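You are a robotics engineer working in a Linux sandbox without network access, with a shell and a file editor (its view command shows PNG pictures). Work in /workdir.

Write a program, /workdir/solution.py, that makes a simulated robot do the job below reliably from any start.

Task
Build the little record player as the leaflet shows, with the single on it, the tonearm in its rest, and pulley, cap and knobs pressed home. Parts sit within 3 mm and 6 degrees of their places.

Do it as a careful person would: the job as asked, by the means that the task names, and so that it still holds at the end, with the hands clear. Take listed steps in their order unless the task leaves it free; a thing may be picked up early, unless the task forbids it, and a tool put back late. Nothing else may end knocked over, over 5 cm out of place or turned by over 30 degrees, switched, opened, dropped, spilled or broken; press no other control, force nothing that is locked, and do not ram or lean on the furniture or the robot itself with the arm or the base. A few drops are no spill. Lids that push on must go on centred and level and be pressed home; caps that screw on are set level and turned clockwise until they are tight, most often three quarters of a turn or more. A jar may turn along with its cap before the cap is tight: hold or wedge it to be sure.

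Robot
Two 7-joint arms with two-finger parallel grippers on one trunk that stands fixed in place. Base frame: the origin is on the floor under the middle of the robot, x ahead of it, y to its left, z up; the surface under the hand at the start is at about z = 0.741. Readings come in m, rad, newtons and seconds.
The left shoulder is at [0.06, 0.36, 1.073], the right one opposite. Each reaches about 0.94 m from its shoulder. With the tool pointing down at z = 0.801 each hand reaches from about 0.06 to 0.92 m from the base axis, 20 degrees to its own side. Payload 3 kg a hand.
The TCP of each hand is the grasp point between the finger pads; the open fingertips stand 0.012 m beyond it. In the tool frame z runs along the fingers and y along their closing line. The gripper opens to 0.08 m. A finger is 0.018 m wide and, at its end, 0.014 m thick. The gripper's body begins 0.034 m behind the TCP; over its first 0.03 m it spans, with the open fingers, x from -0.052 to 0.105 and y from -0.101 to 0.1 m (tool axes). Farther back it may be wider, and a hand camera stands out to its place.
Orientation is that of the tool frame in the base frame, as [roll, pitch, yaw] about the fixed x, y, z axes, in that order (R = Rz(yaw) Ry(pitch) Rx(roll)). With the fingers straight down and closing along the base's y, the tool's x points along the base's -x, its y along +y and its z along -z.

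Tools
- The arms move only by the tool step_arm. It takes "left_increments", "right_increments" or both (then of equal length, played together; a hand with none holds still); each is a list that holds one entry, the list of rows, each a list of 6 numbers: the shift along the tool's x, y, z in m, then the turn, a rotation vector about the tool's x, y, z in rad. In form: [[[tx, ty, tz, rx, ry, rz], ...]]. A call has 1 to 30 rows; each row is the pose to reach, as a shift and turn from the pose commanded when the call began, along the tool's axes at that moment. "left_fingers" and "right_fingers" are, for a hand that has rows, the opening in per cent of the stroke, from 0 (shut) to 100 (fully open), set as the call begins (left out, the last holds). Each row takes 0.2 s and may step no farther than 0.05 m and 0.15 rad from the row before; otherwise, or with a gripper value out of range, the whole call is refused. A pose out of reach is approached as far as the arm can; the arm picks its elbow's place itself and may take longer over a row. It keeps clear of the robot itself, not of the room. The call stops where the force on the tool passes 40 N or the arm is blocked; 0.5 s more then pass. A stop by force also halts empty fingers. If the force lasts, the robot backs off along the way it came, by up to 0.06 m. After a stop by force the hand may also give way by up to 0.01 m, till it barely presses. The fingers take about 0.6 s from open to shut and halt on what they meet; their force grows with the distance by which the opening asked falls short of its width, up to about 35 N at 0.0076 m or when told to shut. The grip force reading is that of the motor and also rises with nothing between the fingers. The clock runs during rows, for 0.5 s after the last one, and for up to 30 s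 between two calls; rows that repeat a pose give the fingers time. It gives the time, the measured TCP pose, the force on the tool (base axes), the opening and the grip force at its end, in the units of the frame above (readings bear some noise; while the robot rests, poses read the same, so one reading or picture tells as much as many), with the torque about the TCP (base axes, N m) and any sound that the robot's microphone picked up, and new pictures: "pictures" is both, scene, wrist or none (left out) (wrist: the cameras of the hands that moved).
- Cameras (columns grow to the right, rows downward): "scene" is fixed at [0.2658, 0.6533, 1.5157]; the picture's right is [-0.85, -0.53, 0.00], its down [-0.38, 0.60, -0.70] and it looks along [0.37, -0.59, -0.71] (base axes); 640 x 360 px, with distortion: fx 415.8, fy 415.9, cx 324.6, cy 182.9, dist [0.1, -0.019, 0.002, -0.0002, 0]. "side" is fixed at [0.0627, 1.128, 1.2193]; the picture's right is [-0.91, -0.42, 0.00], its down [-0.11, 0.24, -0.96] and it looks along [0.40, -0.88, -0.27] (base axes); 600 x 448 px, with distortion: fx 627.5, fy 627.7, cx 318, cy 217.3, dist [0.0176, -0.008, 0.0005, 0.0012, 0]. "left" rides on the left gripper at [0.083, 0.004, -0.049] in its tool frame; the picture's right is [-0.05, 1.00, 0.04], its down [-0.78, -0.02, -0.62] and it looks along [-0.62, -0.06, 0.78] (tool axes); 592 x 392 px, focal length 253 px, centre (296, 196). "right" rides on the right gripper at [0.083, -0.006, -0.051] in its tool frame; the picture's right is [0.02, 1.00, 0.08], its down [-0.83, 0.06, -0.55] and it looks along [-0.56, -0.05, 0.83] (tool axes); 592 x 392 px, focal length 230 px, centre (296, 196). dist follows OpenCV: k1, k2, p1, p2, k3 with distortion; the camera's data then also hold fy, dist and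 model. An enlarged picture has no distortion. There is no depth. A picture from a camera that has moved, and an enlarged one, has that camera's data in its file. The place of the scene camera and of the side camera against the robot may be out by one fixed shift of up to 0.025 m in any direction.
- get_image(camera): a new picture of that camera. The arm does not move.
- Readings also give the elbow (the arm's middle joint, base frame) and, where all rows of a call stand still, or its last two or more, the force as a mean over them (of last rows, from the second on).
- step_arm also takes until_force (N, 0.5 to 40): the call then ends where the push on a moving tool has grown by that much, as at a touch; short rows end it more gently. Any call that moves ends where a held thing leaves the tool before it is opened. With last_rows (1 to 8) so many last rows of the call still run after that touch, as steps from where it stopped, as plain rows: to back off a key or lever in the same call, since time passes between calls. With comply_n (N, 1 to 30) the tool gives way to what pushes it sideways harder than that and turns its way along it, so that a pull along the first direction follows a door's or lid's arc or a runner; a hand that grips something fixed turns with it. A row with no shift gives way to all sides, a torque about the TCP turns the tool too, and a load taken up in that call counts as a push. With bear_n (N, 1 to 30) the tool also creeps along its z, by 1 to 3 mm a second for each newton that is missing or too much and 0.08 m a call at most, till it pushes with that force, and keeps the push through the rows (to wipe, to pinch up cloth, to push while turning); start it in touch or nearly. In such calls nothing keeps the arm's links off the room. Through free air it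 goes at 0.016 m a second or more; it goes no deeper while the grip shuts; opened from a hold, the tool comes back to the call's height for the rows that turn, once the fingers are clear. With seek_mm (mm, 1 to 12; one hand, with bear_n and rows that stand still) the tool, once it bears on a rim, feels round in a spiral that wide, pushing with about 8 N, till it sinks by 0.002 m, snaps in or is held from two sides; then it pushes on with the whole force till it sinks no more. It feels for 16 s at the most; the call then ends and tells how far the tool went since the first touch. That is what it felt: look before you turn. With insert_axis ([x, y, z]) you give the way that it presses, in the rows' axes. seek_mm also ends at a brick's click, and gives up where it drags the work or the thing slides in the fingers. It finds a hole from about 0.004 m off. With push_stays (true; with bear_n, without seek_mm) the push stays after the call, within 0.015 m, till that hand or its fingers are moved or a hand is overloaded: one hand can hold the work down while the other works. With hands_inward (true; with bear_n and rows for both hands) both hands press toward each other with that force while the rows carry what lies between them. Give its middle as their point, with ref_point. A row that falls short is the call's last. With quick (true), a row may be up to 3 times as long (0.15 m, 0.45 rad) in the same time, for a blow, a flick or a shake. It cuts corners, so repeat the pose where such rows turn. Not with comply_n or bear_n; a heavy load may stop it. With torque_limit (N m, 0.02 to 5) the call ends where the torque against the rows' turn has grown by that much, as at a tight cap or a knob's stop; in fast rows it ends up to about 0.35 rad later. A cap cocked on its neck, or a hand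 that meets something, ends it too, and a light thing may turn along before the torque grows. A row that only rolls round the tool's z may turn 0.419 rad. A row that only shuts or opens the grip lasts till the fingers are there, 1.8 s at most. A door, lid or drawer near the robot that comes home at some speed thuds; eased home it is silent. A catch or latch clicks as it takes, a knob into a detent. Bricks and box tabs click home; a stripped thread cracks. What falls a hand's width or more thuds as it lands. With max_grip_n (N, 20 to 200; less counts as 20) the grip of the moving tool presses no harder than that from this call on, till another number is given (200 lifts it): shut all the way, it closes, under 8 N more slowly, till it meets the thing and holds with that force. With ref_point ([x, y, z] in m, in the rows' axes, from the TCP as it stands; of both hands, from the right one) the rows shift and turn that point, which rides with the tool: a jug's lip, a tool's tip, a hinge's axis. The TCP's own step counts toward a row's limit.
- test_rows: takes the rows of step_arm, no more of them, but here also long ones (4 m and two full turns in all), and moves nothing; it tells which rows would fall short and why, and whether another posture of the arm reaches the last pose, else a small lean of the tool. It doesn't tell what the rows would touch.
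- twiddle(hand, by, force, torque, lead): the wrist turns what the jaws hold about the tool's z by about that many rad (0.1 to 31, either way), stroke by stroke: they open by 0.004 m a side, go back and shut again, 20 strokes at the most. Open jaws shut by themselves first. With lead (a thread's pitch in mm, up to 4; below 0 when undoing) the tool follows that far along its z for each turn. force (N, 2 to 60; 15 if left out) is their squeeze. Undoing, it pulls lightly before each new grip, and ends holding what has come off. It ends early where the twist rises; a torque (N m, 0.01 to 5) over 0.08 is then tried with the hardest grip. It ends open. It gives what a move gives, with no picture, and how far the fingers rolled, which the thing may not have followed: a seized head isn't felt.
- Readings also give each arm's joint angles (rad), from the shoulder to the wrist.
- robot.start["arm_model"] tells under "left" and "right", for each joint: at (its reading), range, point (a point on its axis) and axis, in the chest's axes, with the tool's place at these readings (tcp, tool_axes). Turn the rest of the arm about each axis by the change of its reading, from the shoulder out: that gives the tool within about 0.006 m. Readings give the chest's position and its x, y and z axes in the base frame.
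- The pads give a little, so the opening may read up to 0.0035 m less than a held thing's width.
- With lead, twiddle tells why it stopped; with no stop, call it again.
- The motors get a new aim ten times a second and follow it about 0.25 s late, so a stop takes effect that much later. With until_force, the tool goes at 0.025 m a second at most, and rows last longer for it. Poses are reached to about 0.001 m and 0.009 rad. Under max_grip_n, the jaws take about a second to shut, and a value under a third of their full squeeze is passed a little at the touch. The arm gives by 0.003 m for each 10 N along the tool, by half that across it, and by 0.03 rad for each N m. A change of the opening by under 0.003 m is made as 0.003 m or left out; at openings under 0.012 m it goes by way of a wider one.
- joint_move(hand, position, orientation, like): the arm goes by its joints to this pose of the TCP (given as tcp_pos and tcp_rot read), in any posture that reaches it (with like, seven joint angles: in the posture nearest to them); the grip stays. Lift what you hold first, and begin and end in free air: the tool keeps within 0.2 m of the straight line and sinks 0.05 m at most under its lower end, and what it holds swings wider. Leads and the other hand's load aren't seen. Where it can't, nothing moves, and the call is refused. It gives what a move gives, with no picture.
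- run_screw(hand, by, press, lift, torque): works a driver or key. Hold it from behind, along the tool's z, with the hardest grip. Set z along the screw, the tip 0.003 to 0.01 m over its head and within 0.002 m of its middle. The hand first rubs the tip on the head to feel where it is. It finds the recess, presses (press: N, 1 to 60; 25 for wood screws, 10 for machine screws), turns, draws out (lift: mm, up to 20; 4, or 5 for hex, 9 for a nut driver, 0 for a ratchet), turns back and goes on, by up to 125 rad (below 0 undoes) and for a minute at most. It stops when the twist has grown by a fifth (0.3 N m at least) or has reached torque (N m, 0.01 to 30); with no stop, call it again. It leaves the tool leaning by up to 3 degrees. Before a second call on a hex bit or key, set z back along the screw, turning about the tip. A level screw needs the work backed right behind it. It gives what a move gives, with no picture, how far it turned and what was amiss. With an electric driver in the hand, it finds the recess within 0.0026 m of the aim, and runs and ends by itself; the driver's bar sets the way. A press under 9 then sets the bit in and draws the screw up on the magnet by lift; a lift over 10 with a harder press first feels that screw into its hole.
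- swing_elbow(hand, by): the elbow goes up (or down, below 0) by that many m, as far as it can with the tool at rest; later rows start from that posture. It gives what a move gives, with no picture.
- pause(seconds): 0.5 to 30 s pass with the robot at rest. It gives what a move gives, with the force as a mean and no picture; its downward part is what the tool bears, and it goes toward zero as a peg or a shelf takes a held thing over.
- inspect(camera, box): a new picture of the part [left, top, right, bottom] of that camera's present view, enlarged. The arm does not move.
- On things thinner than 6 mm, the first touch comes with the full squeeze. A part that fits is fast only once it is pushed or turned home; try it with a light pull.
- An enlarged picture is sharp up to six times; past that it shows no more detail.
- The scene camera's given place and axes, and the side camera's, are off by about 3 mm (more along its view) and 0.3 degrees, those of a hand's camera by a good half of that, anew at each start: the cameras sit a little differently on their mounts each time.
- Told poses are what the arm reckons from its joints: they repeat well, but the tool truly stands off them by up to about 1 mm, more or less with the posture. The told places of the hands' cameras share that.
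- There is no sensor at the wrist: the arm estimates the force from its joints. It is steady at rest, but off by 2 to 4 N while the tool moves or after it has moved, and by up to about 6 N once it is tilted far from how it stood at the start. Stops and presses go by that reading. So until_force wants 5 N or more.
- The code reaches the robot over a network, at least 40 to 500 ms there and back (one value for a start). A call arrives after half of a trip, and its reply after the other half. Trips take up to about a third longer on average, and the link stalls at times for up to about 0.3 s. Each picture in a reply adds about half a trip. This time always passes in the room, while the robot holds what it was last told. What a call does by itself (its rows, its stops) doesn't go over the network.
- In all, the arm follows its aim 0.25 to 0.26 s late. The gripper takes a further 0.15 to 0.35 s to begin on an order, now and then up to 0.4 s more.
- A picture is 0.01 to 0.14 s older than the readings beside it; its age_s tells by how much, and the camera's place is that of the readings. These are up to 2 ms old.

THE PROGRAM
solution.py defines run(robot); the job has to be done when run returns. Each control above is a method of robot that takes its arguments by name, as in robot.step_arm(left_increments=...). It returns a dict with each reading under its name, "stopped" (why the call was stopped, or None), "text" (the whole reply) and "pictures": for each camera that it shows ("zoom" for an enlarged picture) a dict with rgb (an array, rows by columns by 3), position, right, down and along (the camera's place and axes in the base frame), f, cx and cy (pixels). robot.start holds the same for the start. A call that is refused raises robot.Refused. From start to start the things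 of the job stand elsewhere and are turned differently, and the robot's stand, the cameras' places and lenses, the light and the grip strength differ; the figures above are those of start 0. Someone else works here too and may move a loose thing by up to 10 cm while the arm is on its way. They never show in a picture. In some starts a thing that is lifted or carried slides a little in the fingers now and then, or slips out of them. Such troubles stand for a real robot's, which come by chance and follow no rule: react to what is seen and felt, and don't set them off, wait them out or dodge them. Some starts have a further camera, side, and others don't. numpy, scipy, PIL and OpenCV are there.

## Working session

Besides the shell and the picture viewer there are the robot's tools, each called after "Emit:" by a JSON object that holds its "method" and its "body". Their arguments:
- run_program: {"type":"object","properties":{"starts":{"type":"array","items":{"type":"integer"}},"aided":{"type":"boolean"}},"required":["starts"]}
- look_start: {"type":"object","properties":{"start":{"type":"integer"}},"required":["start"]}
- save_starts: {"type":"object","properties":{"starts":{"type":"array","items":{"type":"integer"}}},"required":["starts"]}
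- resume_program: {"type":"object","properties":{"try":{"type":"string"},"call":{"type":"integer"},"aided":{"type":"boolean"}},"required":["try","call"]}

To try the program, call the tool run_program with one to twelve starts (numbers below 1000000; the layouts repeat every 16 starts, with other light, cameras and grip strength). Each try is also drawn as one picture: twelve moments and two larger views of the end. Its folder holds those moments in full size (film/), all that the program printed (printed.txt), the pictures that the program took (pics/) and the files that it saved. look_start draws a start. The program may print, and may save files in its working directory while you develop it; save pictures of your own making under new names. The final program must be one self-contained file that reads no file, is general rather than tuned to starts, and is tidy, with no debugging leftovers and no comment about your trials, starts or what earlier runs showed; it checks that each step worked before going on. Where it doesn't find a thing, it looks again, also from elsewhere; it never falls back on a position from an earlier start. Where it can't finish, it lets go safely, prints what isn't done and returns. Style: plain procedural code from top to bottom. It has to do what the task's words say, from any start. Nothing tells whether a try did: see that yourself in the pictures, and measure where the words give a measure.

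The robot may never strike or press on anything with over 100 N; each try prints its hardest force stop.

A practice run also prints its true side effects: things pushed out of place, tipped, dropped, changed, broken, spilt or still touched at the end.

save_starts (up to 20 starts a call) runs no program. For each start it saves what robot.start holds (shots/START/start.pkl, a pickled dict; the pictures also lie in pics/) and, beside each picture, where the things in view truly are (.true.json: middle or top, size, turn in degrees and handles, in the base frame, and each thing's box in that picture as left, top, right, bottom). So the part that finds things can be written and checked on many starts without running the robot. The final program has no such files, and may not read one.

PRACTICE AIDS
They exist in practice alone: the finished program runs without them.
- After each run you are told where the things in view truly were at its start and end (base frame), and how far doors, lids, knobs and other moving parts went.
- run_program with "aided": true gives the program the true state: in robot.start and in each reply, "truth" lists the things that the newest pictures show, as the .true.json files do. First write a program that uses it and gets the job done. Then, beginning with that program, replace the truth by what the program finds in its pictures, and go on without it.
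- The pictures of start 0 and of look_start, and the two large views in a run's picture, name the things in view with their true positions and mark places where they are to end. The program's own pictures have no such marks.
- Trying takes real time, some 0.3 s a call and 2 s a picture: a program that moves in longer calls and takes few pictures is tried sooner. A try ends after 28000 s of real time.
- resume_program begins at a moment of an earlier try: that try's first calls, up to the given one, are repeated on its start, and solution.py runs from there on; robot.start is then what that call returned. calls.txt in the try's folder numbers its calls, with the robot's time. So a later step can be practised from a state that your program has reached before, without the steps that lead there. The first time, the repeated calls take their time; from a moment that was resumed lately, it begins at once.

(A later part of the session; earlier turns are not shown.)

Emit:
{"method": "run_program", "body": {"starts": [64,65,66,67,68,70,71,72,73,74,75,76]}}

```text
start 64: the program ran to its end; ended at 1242 s after 551 calls; force stops 0; side effects: none; picture: runs/027_start64/film.png
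truly, at the start (base frame, m): record player plinth middle [0.624, -0.043, 0.797], turned -90.0 degrees; idler wheel middle [0.466, 0.268, 0.755], turned 49.0 degrees; white bearing ring middle [0.456, 0.204, 0.754], turned -23.0 degrees; spoked platter middle [0.644, 0.223, 0.758], turned 167.0 degrees; yellow single adaptor middle [0.47, 0.152, 0.757], turned -76.0 degrees; vinyl single middle [0.642, -0.3, 0.785], turned -104.0 degrees; arm pillar middle [0.441, -0.213, 0.765], turned -116.0 degrees; red arm rest middle [0.417, -0.446, 0.76], turned -120.0 degrees; tonearm middle [0.471, -0.009, 0.773], turned -180.0 degrees; brass counterweight middle [0.484, 0.308, 0.757], turned -11.0 degrees; motor pulley middle [0.588, -0.38, 0.757], turned 40.0 degrees; steel pivot cap middle [0.589, -0.223, 0.758], turned -4.0 degrees; cream knob middle [0.422, -0.276, 0.749], turned 144.0 degrees; cream knob middle [0.453, -0.373, 0.758], turned -7.0 degrees; record player project board middle [0.589, -0.029, 0.765], turned -90.0 degrees
truly, at the end (base frame, m): record player plinth middle [0.623, -0.044, 0.797], turned -89.0 degrees; idler wheel middle [0.691, -0.073, 0.806], turned 49.0 degrees; white bearing ring middle [0.623, -0.007, 0.797], turned -19.0 degrees; spoked platter middle [0.623, -0.006, 0.808], turned 165.0 degrees; yellow single adaptor middle [0.623, -0.007, 0.822], turned -75.0 degrees; vinyl single middle [0.622, -0.007, 0.817], turned -94.0 degrees; arm pillar middle [0.685, -0.143, 0.807], turned -116.0 degrees; red arm rest middle [0.6, -0.143, 0.812], turned -89.0 degrees; tonearm middle [0.633, -0.147, 0.831], turned -90.0 degrees; brass counterweight middle [0.717, -0.142, 0.837], turned -8.0 degrees; motor pulley middle [0.694, -0.095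, 0.806], turned 108.0 degrees; steel pivot cap middle [0.685, -0.142, 0.842], turned 42.0 degrees; cream knob middle [0.541, 0.068, 0.804], turned 115.0 degrees; cream knob middle [0.543, -0.094, 0.804], turned 7.0 degrees
The record player is built.

start 65: the program ran to its end; ended at 1250 s after 562 calls; force stops 0; side effects: none; picture: runs/027_start65/film.png
truly, at the start (base frame, m): record player plinth middle [0.621, 0.137, 0.803], turned -88.0 degrees; idler wheel middle [0.383, 0.359, 0.759], turned 90.0 degrees; white bearing ring middle [0.432, 0.46, 0.758], turned 5.0 degrees; spoked platter middle [0.547, 0.384, 0.761], turned -71.0 degrees; yellow single adaptor middle [0.46, 0.294, 0.76], turned 68.0 degrees; vinyl single middle [0.649, -0.159, 0.789], turned 104.0 degrees; arm pillar middle [0.462, -0.24, 0.768], turned -37.0 degrees; red arm rest middle [0.51, -0.207, 0.774], turned 22.0 degrees; tonearm middle [0.444, 0.13, 0.777], turned -174.0 degrees; brass counterweight middle [0.68, -0.26, 0.76], turned -10.0 degrees; motor pulley middle [0.383, 0.472, 0.76], turned 83.0 degrees; steel pivot cap middle [0.439, -0.145, 0.761], turned 81.0 degrees; cream knob middle [0.412, 0.055, 0.761], turned -104.0 degrees; cream knob middle [0.448, -0.096, 0.761], turned 106.0 degrees; record player project board middle [0.569, 0.121, 0.769], turned -84.0 degrees; record player leaflet middle [0.902, 0.318, 0.867], turned -85.0 degrees
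truly, at the end (base frame, m): record player plinth middle [0.622, 0.138, 0.803], turned -88.0 degrees; idler wheel middle [0.693, 0.109, 0.812], turned 92.0 degrees; white bearing ring middle [0.62, 0.178, 0.802], turned 6.0 degrees; spoked platter middle [0.62, 0.177, 0.814], turned -73.0 degrees; yellow single adaptor middle [0.621, 0.178, 0.828], turned 58.0 degrees; vinyl single middle [0.621, 0.178, 0.823], turned 84.0 degrees; arm pillar middle [0.69, 0.037, 0.813], turned -34.0 degrees; red arm rest middle [0.601, 0.034, 0.818], turned 92.0 degrees; tonearm middle [0.634, 0.03, 0.837], turned -88.0 degrees; brass counterweight middle [0.722, 0.037, 0.844], turned -8.0 degrees; motor pulley middle [0.697, 0.087, 0.811], turned -111.0 degrees; steel pivot cap middle [0.689, 0.037, 0.85], turned 84.0 degrees; cream knob middle [0.533, 0.254, 0.809], turned -117.0 degrees; cream knob middle [0.539, 0.084, 0.809], turned 123.0 degrees; purple band t-shirt middle [0.695, 0.732, 0.787], its own corners (two of the hem, then the upper outer ends) [[0.565, 0.719, 0.748], [0.7, 0.757, 0.745], [0.604, 0.6, 0.745], [0.61, 0.788, 0.745]], the middle of its top edge [0.825, 0.716, 0.749], 13% lying open
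The record player is built.

start 66: the program ran to its end; ended at 844 s after 409 calls; force stops 0; side effects: none; picture: runs/027_start66/film.png
truly, at the start (base frame, m): record player plinth middle [0.684, 0.013, 0.794], turned -93.0 degrees; idler wheel middle [0.524, 0.276, 0.753], turned -35.0 degrees; white bearing ring middle [0.471, 0.184, 0.75], turned -127.0 degrees; spoked platter middle [0.672, 0.308, 0.756], turned -129.0 degrees; yellow single adaptor middle [0.503, 0.18, 0.755], turned 68.0 degrees; vinyl single middle [0.73, -0.241, 0.782], turned -51.0 degrees; arm pillar middle [0.483, -0.093, 0.753], turned -164.0 degrees; red arm rest middle [0.493, -0.132, 0.758], turned -177.0 degrees; tonearm middle [0.53, 0.025, 0.771], turned -173.0 degrees; brass counterweight middle [0.804, -0.132, 0.755], turned 80.0 degrees; motor pulley middle [0.612, 0.192, 0.755], turned 22.0 degrees; steel pivot cap middle [0.747, -0.335, 0.756], turned 128.0 degrees; cream knob middle [0.529, -0.21, 0.756], turned -38.0 degrees; cream knob middle [0.554, -0.175, 0.756], turned 46.0 degrees; record player project board middle [0.647, 0.019, 0.763], turned -83.0 degrees; record player leaflet middle [0.94, 0.119, 0.872], turned -85.0 degrees
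truly, at the end (base frame, m): record player plinth middle [0.683, 0.014, 0.794], turned -93.0 degrees; idler wheel middle [0.748, -0.018, 0.803], turned -37.0 degrees; white bearing ring middle [0.685, 0.051, 0.794], turned -151.0 degrees; spoked platter middle [0.685, 0.051, 0.805], turned -128.0 degrees; yellow single adaptor middle [0.685, 0.051, 0.818], turned 52.0 degrees; vinyl single middle [0.689, 0.049, 0.823], turned -64.0 degrees; arm pillar middle [0.483, -0.093, 0.753], turned -164.0 degrees; red arm rest middle [0.493, -0.132, 0.758], turned -177.0 degrees; tonearm middle [0.53, 0.025, 0.771], turned -173.0 degrees; brass counterweight middle [0.804, -0.132, 0.755], turned 80.0 degrees; motor pulley middle [0.75, -0.039, 0.803], turned 71.0 degrees; steel pivot cap middle [0.747, -0.335, 0.756], turned 128.0 degrees; cream knob middle [0.529, -0.21, 0.756], turned -38.0 degrees; cream knob middle [0.554, -0.175, 0.756], turned 46.0 degrees
Not done, these parts are not in their seats: single, rest, pillar, tonearm, cap, weight, knob, knob

start 67: the program ran to its end; ended at 1044 s after 550 calls; force stops 0; side effects: wj amp nut1 tipped; picture: runs/027_start67/film.png
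truly, at the start (base frame, m): record player plinth middle [0.641, 0.001, 0.802], turned -105.0 degrees; idler wheel middle [0.546, 0.286, 0.758], turned -37.0 degrees; white bearing ring middle [0.722, 0.35, 0.757], turned -9.0 degrees; spoked platter middle [0.716, 0.235, 0.761], turned -87.0 degrees; yellow single adaptor middle [0.536, 0.206, 0.76], turned -128.0 degrees; vinyl single middle [0.637, -0.296, 0.789], turned 102.0 degrees; arm pillar middle [0.595, -0.441, 0.754], turned 172.0 degrees; red arm rest middle [0.456, -0.102, 0.773], turned 109.0 degrees; tonearm middle [0.495, 0.026, 0.777], turned 174.0 degrees; brass counterweight middle [0.443, -0.285, 0.76], turned -72.0 degrees; motor pulley middle [0.585, 0.348, 0.76], turned -152.0 degrees; steel pivot cap middle [0.508, -0.208, 0.761], turned 178.0 degrees; cream knob middle [0.516, -0.167, 0.761], turned 145.0 degrees; cream knob middle [0.43, -0.322, 0.761], turned 136.0 degrees; duster middle [0.739, -0.577, 0.759], its own corners [[0.684, -0.55, 0.756], [0.681, -0.632, 0.744], [0.826, -0.52, 0.744], [0.782, -0.443, 0.746]], 32% lying open; record player project board middle [0.614, -0.007, 0.769], turned -96.0 degrees
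truly, at the end (base frame, m): record player plinth middle [0.642, 0.002, 0.802], turned -105.0 degrees; idler wheel middle [0.701, -0.045, 0.811], turned -37.0 degrees; white bearing ring middle [0.651, 0.04, 0.801], turned -9.0 degrees; spoked platter middle [0.652, 0.039, 0.813], turned -90.0 degrees; yellow single adaptor middle [0.651, 0.04, 0.827], turned -131.0 degrees; vinyl single middle [0.651, 0.041, 0.822], turned 91.0 degrees; arm pillar middle [0.676, -0.113, 0.812], turned 21.0 degrees; red arm rest middle [0.591, -0.091, 0.817], turned 75.0 degrees; tonearm middle [0.623, -0.104, 0.836], turned -105.0 degrees; brass counterweight middle [0.708, -0.122, 0.843], turned 30.0 degrees; motor pulley middle [0.698, -0.068, 0.811], turned -167.0 degrees; steel pivot cap middle [0.676, -0.113, 0.849], turned 178.0 degrees; cream knob middle [0.591, 0.137, 0.808], turned 57.0 degrees; cream knob middle [0.547, -0.025, 0.808], turned 150.0 degrees
The record player is built.

start 68: the program ran to its end; ended at 1338 s after 594 calls; force stops 0; side effects: none; picture: runs/027_start68/film.png
truly, at the start (base frame, m): record player plinth middle [0.671, 0.002, 0.803], turned -91.0 degrees; idler wheel middle [0.486, -0.018, 0.76], turned 64.0 degrees; white bearing ring middle [0.549, 0.206, 0.759], turned -160.0 degrees; spoked platter middle [0.68, 0.324, 0.763], turned 178.0 degrees; yellow single adaptor middle [0.512, 0.187, 0.762], turned -34.0 degrees; vinyl single middle [0.678, -0.28, 0.79], turned -83.0 degrees; arm pillar middle [0.559, -0.219, 0.77], turned -138.0 degrees; red arm rest middle [0.458, -0.171, 0.765], turned 129.0 degrees; tonearm middle [0.509, 0.017, 0.778], turned 179.0 degrees; brass counterweight middle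 [0.63, -0.174, 0.762], turned 42.0 degrees; motor pulley middle [0.569, 0.301, 0.762], turned -12.0 degrees; steel pivot cap middle [0.554, -0.308, 0.763], turned 154.0 degrees; cream knob middle [0.495, -0.16, 0.763], turned -79.0 degrees; cream knob middle [0.609, -0.385, 0.763], turned -66.0 degrees; record player project board middle [0.627, -0.005, 0.77], turned -91.0 degrees
truly, at the end (base frame, m): record player plinth middle [0.672, 0.002, 0.803], turned -91.0 degrees; idler wheel middle [0.739, -0.029, 0.812], turned 153.0 degrees; white bearing ring middle [0.673, 0.04, 0.802], turned -160.0 degrees; spoked platter middle [0.672, 0.041, 0.814], turned 179.0 degrees; yellow single adaptor middle [0.672, 0.04, 0.827], turned -45.0 degrees; vinyl single middle [0.672, 0.04, 0.822], turned -86.0 degrees; arm pillar middle [0.731, -0.098, 0.813], turned -143.0 degrees; red arm rest middle [0.646, -0.097, 0.818], turned 89.0 degrees; tonearm middle [0.679, -0.102, 0.836], turned -92.0 degrees; brass counterweight middle [0.764, -0.099, 0.843], turned 142.0 degrees; motor pulley middle [0.741, -0.05, 0.811], turned -178.0 degrees; steel pivot cap middle [0.732, -0.098, 0.848], turned 154.0 degrees; cream knob middle [0.592, 0.118, 0.809], turned -35.0 degrees; cream knob middle [0.589, -0.046, 0.809], turned -53.0 degrees
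The record player is built.

start 70: the program ran to its end; ended at 955 s after 534 calls; force stops 0; side effects: none; picture: runs/027_start70/film.png
truly, at the start (base frame, m): record player plinth middle [0.615, -0.036, 0.797], turned -80.0 degrees; idler wheel middle [0.47, 0.26, 0.753], turned 120.0 degrees; white bearing ring middle [0.568, 0.136, 0.752], turned -25.0 degrees; spoked platter middle [0.616, 0.292, 0.756], turned 129.0 degrees; yellow single adaptor middle [0.447, 0.119, 0.754], turned 141.0 degrees; vinyl single middle [0.666, -0.34, 0.784], turned 93.0 degrees; arm pillar middle [0.683, -0.216, 0.763], turned -175.0 degrees; red arm rest middle [0.416, -0.131, 0.758], turned -176.0 degrees; tonearm middle [0.461, -0.046, 0.772], turned -175.0 degrees; brass counterweight middle [0.466, -0.335, 0.755], turned 85.0 degrees; motor pulley middle [0.485, 0.159, 0.755], turned -167.0 degrees; steel pivot cap middle [0.492, -0.452, 0.756], turned 171.0 degrees; cream knob middle [0.691, -0.428, 0.756], turned -56.0 degrees; cream knob middle [0.607, -0.418, 0.756], turned 34.0 degrees; record player project board middle [0.587, -0.056, 0.763], turned -85.0 degrees; record player leaflet middle [0.919, 0.065, 0.865], turned -84.0 degrees
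truly, at the end (base frame, m): record player plinth middle [0.616, -0.036, 0.797], turned -80.0 degrees; idler wheel middle [0.691, -0.055, 0.806], turned 115.0 degrees; white bearing ring middle [0.609, 0.003, 0.796], turned -31.0 degrees; spoked platter middle [0.609, 0.004, 0.808], turned 130.0 degrees; yellow single adaptor middle [0.609, 0.003, 0.823], turned 135.0 degrees; vinyl single middle [0.609, 0.003, 0.817], turned 89.0 degrees; arm pillar middle [0.697, -0.128, 0.807], turned 179.0 degrees; red arm rest middle [0.609, -0.143, 0.813], turned -80.0 degrees; tonearm middle [0.643, -0.143, 0.832], turned -80.0 degrees; brass counterweight middle [0.73, -0.122, 0.839], turned 80.0 degrees; motor pulley middle [0.698, -0.077, 0.806], turned 72.0 degrees; steel pivot cap middle [0.697, -0.128, 0.845], turned 166.0 degrees; cream knob middle [0.54, -0.101, 0.804], turned -47.0 degrees; cream knob middle [0.511, 0.067, 0.804], turned 29.0 degrees; purple band t-shirt middle [0.718, 0.554, 0.781], its own corners (two of the hem, then the upper outer ends) [[0.587, 0.542, 0.742], [0.723, 0.579, 0.739], [0.626, 0.422, 0.739], [0.633, 0.61, 0.739]], the middle of its top edge [0.848, 0.537, 0.743], 13% lying open; folded purple t-shirt middle [0.532, 0.844, 0.767], turned -84.0 degrees
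The record player is built.

start 71: the program ran to its end; ended at 1105 s after 602 calls; force stops 0; side effects: none; picture: runs/027_start71/film.png
truly, at the start (base frame, m): record player plinth middle [0.62, 0.081, 0.787], turned -101.0 degrees; idler wheel middle [0.533, 0.352, 0.746], turned 115.0 degrees; white bearing ring middle [0.516, 0.426, 0.745], turned 20.0 degrees; spoked platter middle [0.679, 0.304, 0.749], turned 175.0 degrees; yellow single adaptor middle [0.48, 0.249, 0.747], turned -95.0 degrees; vinyl single middle [0.631, -0.211, 0.775], turned 74.0 degrees; arm pillar middle [0.72, -0.181, 0.755], turned 78.0 degrees; red arm rest middle [0.421, -0.069, 0.751], turned -162.0 degrees; tonearm middle [0.476, 0.084, 0.763], turned 177.0 degrees; brass counterweight middle [0.495, -0.114, 0.748], turned -123.0 degrees; motor pulley middle [0.657, -0.11, 0.748], turned -118.0 degrees; steel pivot cap middle [0.545, 0.399, 0.749], turned -22.0 degrees; cream knob middle [0.565, -0.118, 0.749], turned -78.0 degrees; cream knob middle [0.484, -0.178, 0.749], turned 92.0 degrees; record player project board middle [0.591, 0.059, 0.756], turned -93.0 degrees
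truly, at the end (base frame, m): record player plinth middle [0.619, 0.081, 0.787], turned -100.0 degrees; idler wheel middle [0.679, 0.04, 0.796], turned 120.0 degrees; white bearing ring middle [0.625, 0.118, 0.787], turned 25.0 degrees; spoked platter middle [0.626, 0.118, 0.798], turned 170.0 degrees; yellow single adaptor middle [0.626, 0.118, 0.811], turned -91.0 degrees; vinyl single middle [0.626, 0.117, 0.806], turned 67.0 degrees; arm pillar middle [0.661, -0.026, 0.797], turned 77.0 degrees; red arm rest middle [0.578, -0.011, 0.802], turned -100.0 degrees; tonearm middle [0.609, -0.021, 0.82], turned -101.0 degrees; brass counterweight middle [0.691, -0.032, 0.827], turned -117.0 degrees; motor pulley middle [0.678, 0.019, 0.796], turned 113.0 degrees; steel pivot cap middle [0.661, -0.026, 0.832], turned -10.0 degrees; cream knob middle [0.56, 0.205, 0.793], turned -77.0 degrees; cream knob middle [0.532, 0.048, 0.793], turned 96.0 degrees
The record player is built.

start 72: the program ran to its end; ended at 1152 s after 572 calls; force stops 0; side effects: none; picture: runs/027_start72/film.png
truly, at the start (base frame, m): record player plinth middle [0.589, -0.021, 0.805], turned -101.0 degrees; idler wheel middle [0.681, 0.153, 0.764], turned -10.0 degrees; white bearing ring middle [0.407, 0.113, 0.763], turned -6.0 degrees; spoked platter middle [0.571, 0.284, 0.767], turned 179.0 degrees; yellow single adaptor middle [0.43, 0.149, 0.765], turned -67.0 degrees; vinyl single middle [0.597, -0.297, 0.793], turned 94.0 degrees; arm pillar middle [0.442, -0.196, 0.773], turned -38.0 degrees; red arm rest middle [0.36, -0.179, 0.769], turned 116.0 degrees; tonearm middle [0.426, -0.005, 0.782], turned -180.0 degrees; brass counterweight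 middle [0.491, -0.201, 0.766], turned -83.0 degrees; motor pulley middle [0.547, -0.406, 0.766], turned 30.0 degrees; steel pivot cap middle [0.395, -0.388, 0.767], turned 15.0 degrees; cream knob middle [0.662, -0.213, 0.767], turned 129.0 degrees; cream knob middle [0.4, 0.315, 0.767], turned -32.0 degrees; record player project board middle [0.543, -0.024, 0.774], turned -90.0 degrees; record player leaflet middle [0.86, 0.145, 0.883], turned -81.0 degrees
truly, at the end (base frame, m): record player plinth middle [0.589, -0.021, 0.805], turned -102.0 degrees; idler wheel middle [0.649, -0.064, 0.814], turned 23.0 degrees; white bearing ring middle [0.597, 0.015, 0.805], turned -2.0 degrees; spoked platter middle [0.596, 0.015, 0.816], turned -176.0 degrees; yellow single adaptor middle [0.597, 0.015, 0.83], turned -68.0 degrees; vinyl single middle [0.597, 0.015, 0.825], turned 109.0 degrees; arm pillar middle [0.629, -0.13, 0.815], turned -34.0 degrees; red arm rest middle [0.546, -0.113, 0.82], turned 78.0 degrees; tonearm middle [0.577, -0.124, 0.838], turned -102.0 degrees; brass counterweight middle [0.66, -0.136, 0.845], turned -49.0 degrees; motor pulley middle [0.647, -0.085, 0.814], turned -154.0 degrees; steel pivot cap middle [0.629, -0.13, 0.85], turned 18.0 degrees; cream knob middle [0.5, -0.053, 0.812], turned 117.0 degrees; cream knob middle [0.532, 0.105, 0.812], turned -43.0 degrees; purple band t-shirt middle [0.728, 0.556, 0.793], its own corners (two of the hem, then the upper outer ends) [[0.597, 0.558, 0.754], [0.736, 0.581, 0.751], [0.624, 0.435, 0.751], [0.65, 0.621, 0.751]], the middle of its top edge [0.856, 0.526, 0.755], 13% lying open; duster middle [0.706, -0.598, 0.765], its own corners [[0.648, -0.577, 0.762], [0.653, -0.659, 0.75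], [0.787, -0.533, 0.75], [0.736, -0.461, 0.752]], 32% lying open
The record player is built.

start 73: the program ran to its end; ended at 1096 s after 553 calls; force stops 0; side effects: none; picture: runs/027_start73/film.png
truly, at the start (base frame, m): record player plinth middle [0.638, 0.038, 0.798], turned -95.0 degrees; idler wheel middle [0.494, 0.302, 0.756], turned 17.0 degrees; white bearing ring middle [0.429, 0.215, 0.755], turned 147.0 degrees; spoked platter middle [0.629, 0.303, 0.759], turned -136.0 degrees; yellow single adaptor middle [0.482, 0.164, 0.758], turned 17.0 degrees; vinyl single middle [0.689, -0.246, 0.785], turned 113.0 degrees; arm pillar middle [0.548, -0.353, 0.765], turned 43.0 degrees; red arm rest middle [0.495, -0.255, 0.77], turned -87.0 degrees; tonearm middle [0.485, 0.022, 0.774], turned -173.0 degrees; brass counterweight middle [0.645, -0.396, 0.749], turned 50.0 degrees; motor pulley middle [0.645, 0.196, 0.758], turned -148.0 degrees; steel pivot cap middle [0.482, -0.327, 0.75], turned 66.0 degrees; cream knob middle [0.482, -0.116, 0.759], turned 95.0 degrees; cream knob middle [0.596, -0.212, 0.759], turned -126.0 degrees; record player project board middle [0.604, 0.017, 0.766], turned -83.0 degrees
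truly, at the end (base frame, m): record player plinth middle [0.638, 0.038, 0.798], turned -95.0 degrees; idler wheel middle [0.702, 0.002, 0.807], turned 12.0 degrees; white bearing ring middle [0.642, 0.075, 0.797], turned 141.0 degrees; spoked platter middle [0.642, 0.074, 0.808], turned -140.0 degrees; yellow single adaptor middle [0.642, 0.075, 0.822], turned 11.0 degrees; vinyl single middle [0.642, 0.075, 0.817], turned 165.0 degrees; arm pillar middle [0.69, -0.066, 0.807], turned 38.0 degrees; red arm rest middle [0.606, -0.058, 0.812], turned -96.0 degrees; tonearm middle [0.638, -0.066, 0.831], turned -96.0 degrees; brass counterweight middle [0.721, -0.069, 0.837], turned 74.0 degrees; motor pulley middle [0.703, -0.019, 0.806], turned 105.0 degrees; steel pivot cap middle [0.69, -0.066, 0.842], turned 66.0 degrees; cream knob middle [0.569, 0.157, 0.804], turned 43.0 degrees; cream knob middle [0.554, -0.003, 0.804], turned -131.0 degrees; purple band t-shirt middle [0.717, 0.629, 0.786], its own corners (two of the hem, then the upper outer ends) [[0.587, 0.614, 0.747], [0.722, 0.655, 0.744], [0.63, 0.496, 0.743], [0.631, 0.684, 0.743]], the middle of its top edge [0.848, 0.616, 0.747], 13% lying open
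The record player is built.

start 74: the program ran to its end; ended at 1517 s after 738 calls; force stops 0; side effects: none; picture: runs/027_start74/film.png
truly, at the start (base frame, m): record player plinth middle [0.538, -0.177, 0.796], turned -108.0 degrees; idler wheel middle [0.387, 0.218, 0.753], turned 64.0 degrees; white bearing ring middle [0.406, 0.071, 0.753], turned 14.0 degrees; spoked platter middle [0.539, 0.101, 0.757], turned 90.0 degrees; yellow single adaptor middle [0.429, 0.012, 0.756], turned 95.0 degrees; vinyl single middle [0.536, -0.434, 0.783], turned -94.0 degrees; arm pillar middle [0.376, -0.519, 0.764], turned -162.0 degrees; red arm rest middle [0.317, -0.334, 0.759], turned -134.0 degrees; tonearm middle [0.394, -0.128, 0.772], turned 174.0 degrees; brass counterweight middle [0.416, -0.565, 0.747], turned 22.0 degrees; motor pulley middle [0.44, 0.218, 0.756], turned 30.0 degrees; steel pivot cap middle [0.622, -0.405, 0.757], turned -57.0 degrees; cream knob middle [0.44, -0.436, 0.757], turned 114.0 degrees; cream knob middle [0.472, -0.551, 0.752], turned -44.0 degrees; record player project board middle [0.509, -0.159, 0.764], turned -96.0 degrees
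truly, at the end (base frame, m): record player plinth middle [0.538, -0.177, 0.796], turned -108.0 degrees; idler wheel middle [0.592, -0.226, 0.805], turned -43.0 degrees; white bearing ring middle [0.55, -0.141, 0.796], turned 10.0 degrees; spoked platter middle [0.55, -0.141, 0.807], turned 89.0 degrees; yellow single adaptor middle [0.55, -0.141, 0.82], turned 102.0 degrees; vinyl single middle [0.549, -0.141, 0.815], turned -56.0 degrees; arm pillar middle [0.565, -0.289, 0.806], turned -166.0 degrees; red arm rest middle [0.485, -0.263, 0.811], turned -108.0 degrees; tonearm middle [0.514, -0.277, 0.829], turned -109.0 degrees; brass counterweight middle [0.595, -0.3, 0.836], turned 46.0 degrees; motor pulley middle [0.588, -0.247, 0.805], turned 1.0 degrees; steel pivot cap middle [0.565, -0.289, 0.841], turned -60.0 degrees; cream knob middle [0.497, -0.045, 0.802], turned 108.0 degrees; cream knob middle [0.447, -0.198, 0.802], turned -67.0 degrees; folded purple t-shirt middle [0.623, 0.734, 0.77], turned -94.0 degrees; folded purple t-shirt middle [0.628, 0.727, 0.749], turned -97.0 degrees
The record player is built.

start 75: the program ran to its end; ended at 1028 s after 534 calls; force stops 0; side effects: none; picture: runs/027_start75/film.png
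truly, at the start (base frame, m): record player plinth middle [0.655, -0.021, 0.791], turned -93.0 degrees; idler wheel middle [0.477, 0.074, 0.747], turned 57.0 degrees; white bearing ring middle [0.477, 0.123, 0.746], turned 20.0 degrees; spoked platter middle [0.665, 0.296, 0.75], turned 88.0 degrees; yellow single adaptor middle [0.533, 0.167, 0.748], turned -82.0 degrees; vinyl single middle [0.678, -0.304, 0.777], turned 87.0 degrees; arm pillar middle [0.482, -0.115, 0.757], turned 68.0 degrees; red arm rest middle [0.448, -0.283, 0.752], turned -158.0 degrees; tonearm middle [0.511, 0.019, 0.764], turned -13.0 degrees; brass counterweight middle [0.573, -0.238, 0.749], turned -139.0 degrees; motor pulley middle [0.495, 0.268, 0.749], turned -39.0 degrees; steel pivot cap middle [0.523, -0.309, 0.75], turned 55.0 degrees; cream knob middle [0.475, -0.176, 0.75], turned -30.0 degrees; cream knob middle [0.77, -0.219, 0.75], turned 139.0 degrees; record player project board middle [0.629, -0.019, 0.757], turned -91.0 degrees
truly, at the end (base frame, m): record player plinth middle [0.655, -0.021, 0.791], turned -93.0 degrees; idler wheel middle [0.724, -0.056, 0.8], turned 144.0 degrees; white bearing ring middle [0.656, 0.018, 0.79], turned 18.0 degrees; spoked platter middle [0.657, 0.018, 0.802], turned 87.0 degrees; yellow single adaptor middle [0.657, 0.018, 0.816], turned -87.0 degrees; vinyl single middle [0.657, 0.017, 0.811], turned 92.0 degrees; arm pillar middle [0.713, -0.128, 0.801], turned 66.0 degrees; red arm rest middle [0.625, -0.124, 0.806], turned -93.0 degrees; tonearm middle [0.658, -0.13, 0.825], turned -93.0 degrees; brass counterweight middle [0.747, -0.13, 0.832], turned -82.0 degrees; motor pulley middle [0.725, -0.079, 0.8], turned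 117.0 degrees; steel pivot cap middle [0.714, -0.128, 0.838], turned 53.0 degrees; cream knob middle [0.576, 0.101, 0.797], turned -33.0 degrees; cream knob middle [0.567, -0.069, 0.797], turned 135.0 degrees
The record player is built.

start 76: the program ran to its end; ended at 1132 s after 538 calls; force stops 0; side effects: none; picture: runs/027_start76/film.png
truly, at the start (base frame, m): record player plinth middle [0.572, -0.044, 0.799], turned -94.0 degrees; idler wheel middle [0.406, 0.168, 0.755], turned 75.0 degrees; white bearing ring middle [0.467, 0.327, 0.754], turned 132.0 degrees; spoked platter middle [0.609, 0.223, 0.758], turned -160.0 degrees; yellow single adaptor middle [0.437, 0.107, 0.757], turned 122.0 degrees; vinyl single middle [0.55, -0.354, 0.786], turned 76.0 degrees; arm pillar middle [0.337, -0.442, 0.765], turned 126.0 degrees; red arm rest middle [0.433, -0.286, 0.77], turned -23.0 degrees; tonearm middle [0.4, -0.037, 0.774], turned 175.0 degrees; brass counterweight middle [0.55, -0.247, 0.757], turned -122.0 degrees; motor pulley middle [0.4, 0.258, 0.757], turned 108.0 degrees; steel pivot cap middle [0.353, -0.343, 0.758], turned 65.0 degrees; cream knob middle [0.386, -0.272, 0.758], turned 142.0 degrees; cream knob middle [0.33, -0.232, 0.748], turned -159.0 degrees; record player leaflet middle [0.874, 0.04, 0.881], turned -85.0 degrees; record player project board middle [0.521, -0.068, 0.765], turned -95.0 degrees
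truly, at the end (base frame, m): record player plinth middle [0.572, -0.044, 0.799], turned -94.0 degrees; idler wheel middle [0.641, -0.079, 0.808], turned 71.0 degrees; white bearing ring middle [0.575, -0.005, 0.798], turned 129.0 degrees; spoked platter middle [0.575, -0.005, 0.81], turned -159.0 degrees; yellow single adaptor middle [0.575, -0.005, 0.824], turned 119.0 degrees; vinyl single middle [0.575, -0.005, 0.819], turned 74.0 degrees; arm pillar middle [0.629, -0.151, 0.809], turned 122.0 degrees; red arm rest middle [0.542, -0.145, 0.814], turned 86.0 degrees; tonearm middle [0.575, -0.152, 0.833], turned -94.0 degrees; brass counterweight middle [0.662, -0.153, 0.84], turned -87.0 degrees; motor pulley middle [0.642, -0.102, 0.808], turned -108.0 degrees; steel pivot cap middle [0.629, -0.151, 0.846], turned 62.0 degrees; cream knob middle [0.485, -0.09, 0.805], turned 139.0 degrees; cream knob middle [0.496, 0.079, 0.805], turned -178.0 degrees; duster middle [0.651, -0.639, 0.756], its own corners [[0.595, -0.614, 0.753], [0.594, -0.696, 0.741], [0.736, -0.58, 0.741], [0.69, -0.504, 0.743]], 32% lying open
The record player is built.
```

View /workdir/runs/027_start66/film.png

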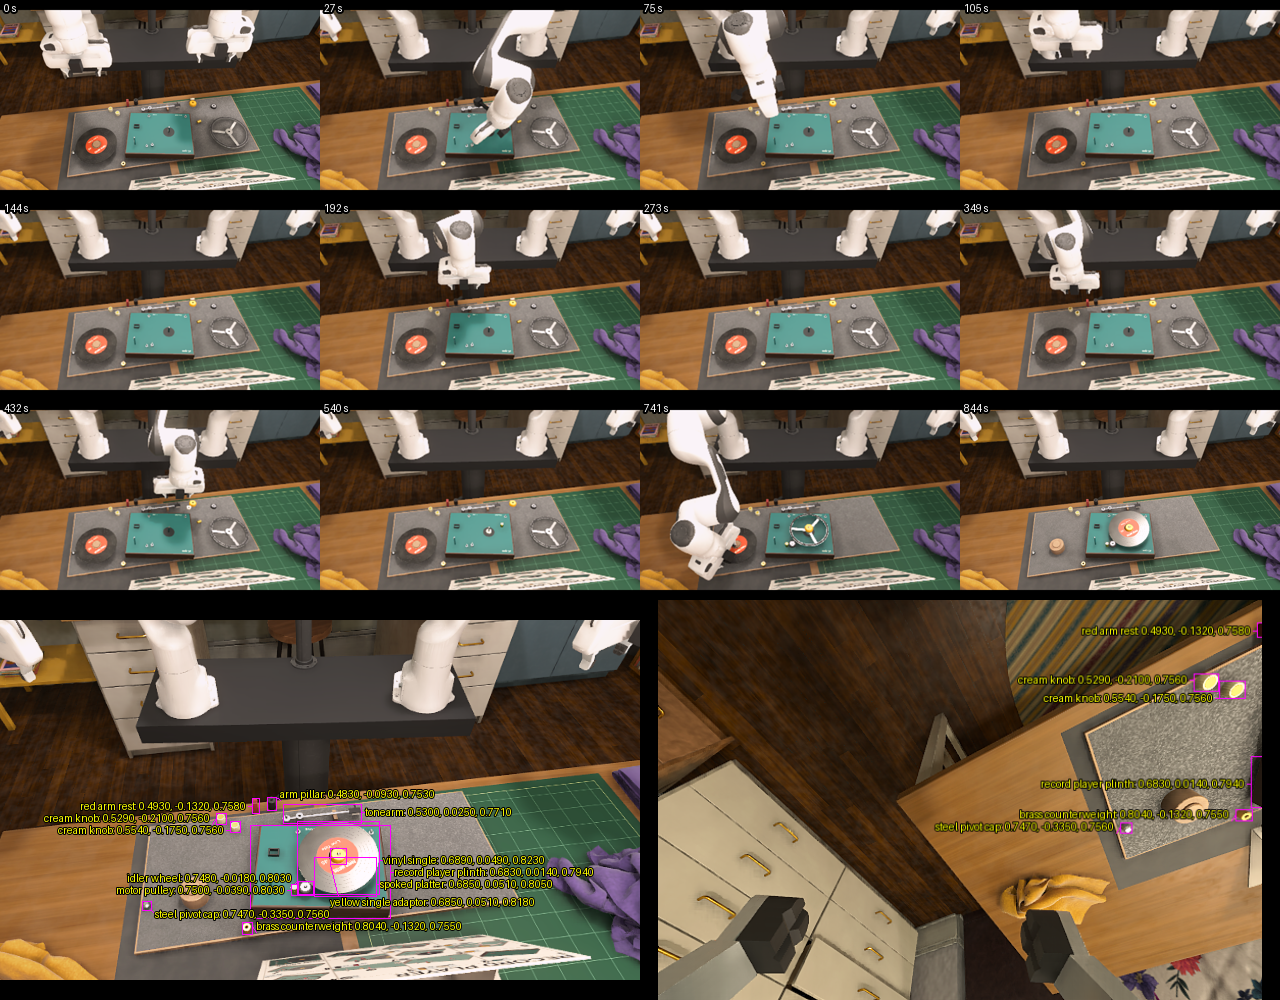

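```bash
cd /workdir && ls runs/027_start66 runs/027_start66/film; ls runs/027_start66/pics | grep png | tail -40 | tr '\n' ' '; tail -n 90 runs/027_start66/calls.txt | cut -c1-150; cat dev/mont.py
```

```text
runs/027_start66:
calls.txt
film
film.png
pics
printed.txt
solution.py

runs/027_start66/film:
00_0s.png
01_27s.png
02_75s.png
03_105s.png
04_144s.png
05_192s.png
06_273s.png
07_349s.png
08_432s.png
09_540s.png
10_741s.png
11_844s.png
329_zoom.png 334_zoom.png 336_zoom.png 337_zoom.png 346_zoom.png 348_zoom.png 352_zoom.png 354_zoom.png 356_zoom.png 362_zoom.png 364_zoom.png 365_zoom.png 372_zoom.png 374_zoom.png 376_zoom.png 378_zoom.png 380_zoom.png 386_zoom.png 388_zoom.png 389_zoom.png 396_zoom.png 398_zoom.png 401_zoom.png 403_zoom.png 405_zoom.png 415_zoom.png 417_zoom.png 419_zoom.png 424_zoom.png 426_zoom.png 427_zoom.png 435_zoom.png 437_zoom.png 438_zoom.png 441_zoom.png 443_zoom.png 444_zoom.png 448_zoom.png 454_zoom.png 455_zoom.png 320 675.8 s inspect
321 675.9 s inspect
322 677.1 s step_arm
323 681.7 s step_arm
324 682.9 s step_arm
325 684.2 s step_arm
326 686.6 s step_arm
327 688.2 s step_arm
328 688.2 s inspect
329 690.5 s step_arm
330 690.5 s inspect
331 693.3 s step_arm
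332 693.4 s inspect
333 695.5 s step_arm
334 695.5 s inspect
335 697.9 s step_arm
336 698.0 s inspect
337 700.0 s step_arm
338 702.5 s step_arm
339 704.2 s step_arm
340 705.8 s step_arm
341 706.0 s inspect
342 708.7 s step_arm
343 708.8 s inspect
344 709.0 s inspect
345 710.1 s step_arm
346 713.1 s step_arm
347 714.3 s step_arm
348 715.7 s step_arm
349 717.4 s step_arm
350 718.7 s step_arm
351 718.8 s inspect
352 721.0 s step_arm
353 721.1 s inspect
354 726.3 s step_arm
355 730.1 s step_arm
356 730.2 s inspect
357 732.3 s step_arm
358 732.3 s inspect
359 737.2 s step_arm
360 737.2 s inspect
361 738.7 s step_arm
362 740.9 s step_arm
363 745.7 s step_arm
364 751.9 s step_arm
365 755.2 s step_arm
366 757.0 s step_arm
367 758.5 s step_arm
368 761.7 s step_arm
369 761.8 s inspect
370 764.0 s step_arm
371 764.0 s inspect
372 768.2 s step_arm
373 768.3 s inspect
374 769.4 s step_arm
375 771.6 s step_arm
376 773.2 s step_arm
377 774.8 s step_arm
378 775.0 s inspect
379 778.0 s step_arm
380 778.1 s inspect
381 778.3 s inspect
382 779.5 s step_arm
383 782.4 s step_arm
384 783.6 s step_arm
385 785.0 s step_arm
386 787.5 s step_arm
387 788.9 s step_arm
388 789.0 s inspect
389 791.2 s step_arm
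390 791.3 s inspect
391 792.0 s inspect
392 799.5 s step_arm
393 800.7 s step_arm
394 800.7 s inspect
395 803.6 s step_arm
396 803.6 s inspect
397 804.3 s inspect
398 811.0 s step_arm
399 813.2 s step_arm
400 819.4 s step_arm
401 819.5 s inspect
402 821.1 s step_arm
403 827.5 s step_arm
404 829.4 s joint_move
405 835.6 s step_arm
406 835.7 s inspect
407 836.4 s inspect
408 843.0 s step_arm
409 844.2 s step_arm
import sys,cv2,glob,numpy as np
def mont(files,out,cols=3,scale=1.0,flip=True):
    ims=[]
    for f in files:
        im=cv2.imread(f) if isinstance(f,str) else f
        if flip: im=im[::-1,::-1].copy()
        im=cv2.resize(im,(int(592*scale),int(392*scale)),interpolation=cv2.INTER_AREA)
        if isinstance(f,str): cv2.putText(im,f.split('/')[-1][:-4],(3,14),0,0.45,(0,255,255),1)
        ims.append(im)
    while len(ims)%cols: ims.append(np.zeros_like(ims[0]))
    cv2.imwrite(out,np.vstack([np.hstack(ims[i:i+cols]) for i in range(0,len(ims),cols)]))
if __name__=='__main__':
    a=sys.argv
    mont(a[5:],a[1],int(a[2]),float(a[3]),a[4]=='1')
```

```bash
cd /workdir && P=runs/027_start66/pics && python dev/mont.py view/m.png 4 0.6 1 $P/415_zoom.png $P/419_zoom.png $P/424_zoom.png $P/426_zoom.png $P/435_zoom.png $P/437_zoom.png $P/438_zoom.png $P/441_zoom.png $P/443_zoom.png $P/448_zoom.png $P/454_zoom.png $P/455_zoom.png; cat $P/435_zoom.json
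```

```text
{"position": [0.5599, -0.0139, 1.0236], "right": [-0.0979, 0.9952, 0.0003], "down": [0.7913, 0.0777, 0.6064], "along": [0.6035, 0.0595, -0.7951], "f": 621.3, "cx": 161.5, "cy": 289.0, "age_s": 0.036}
```

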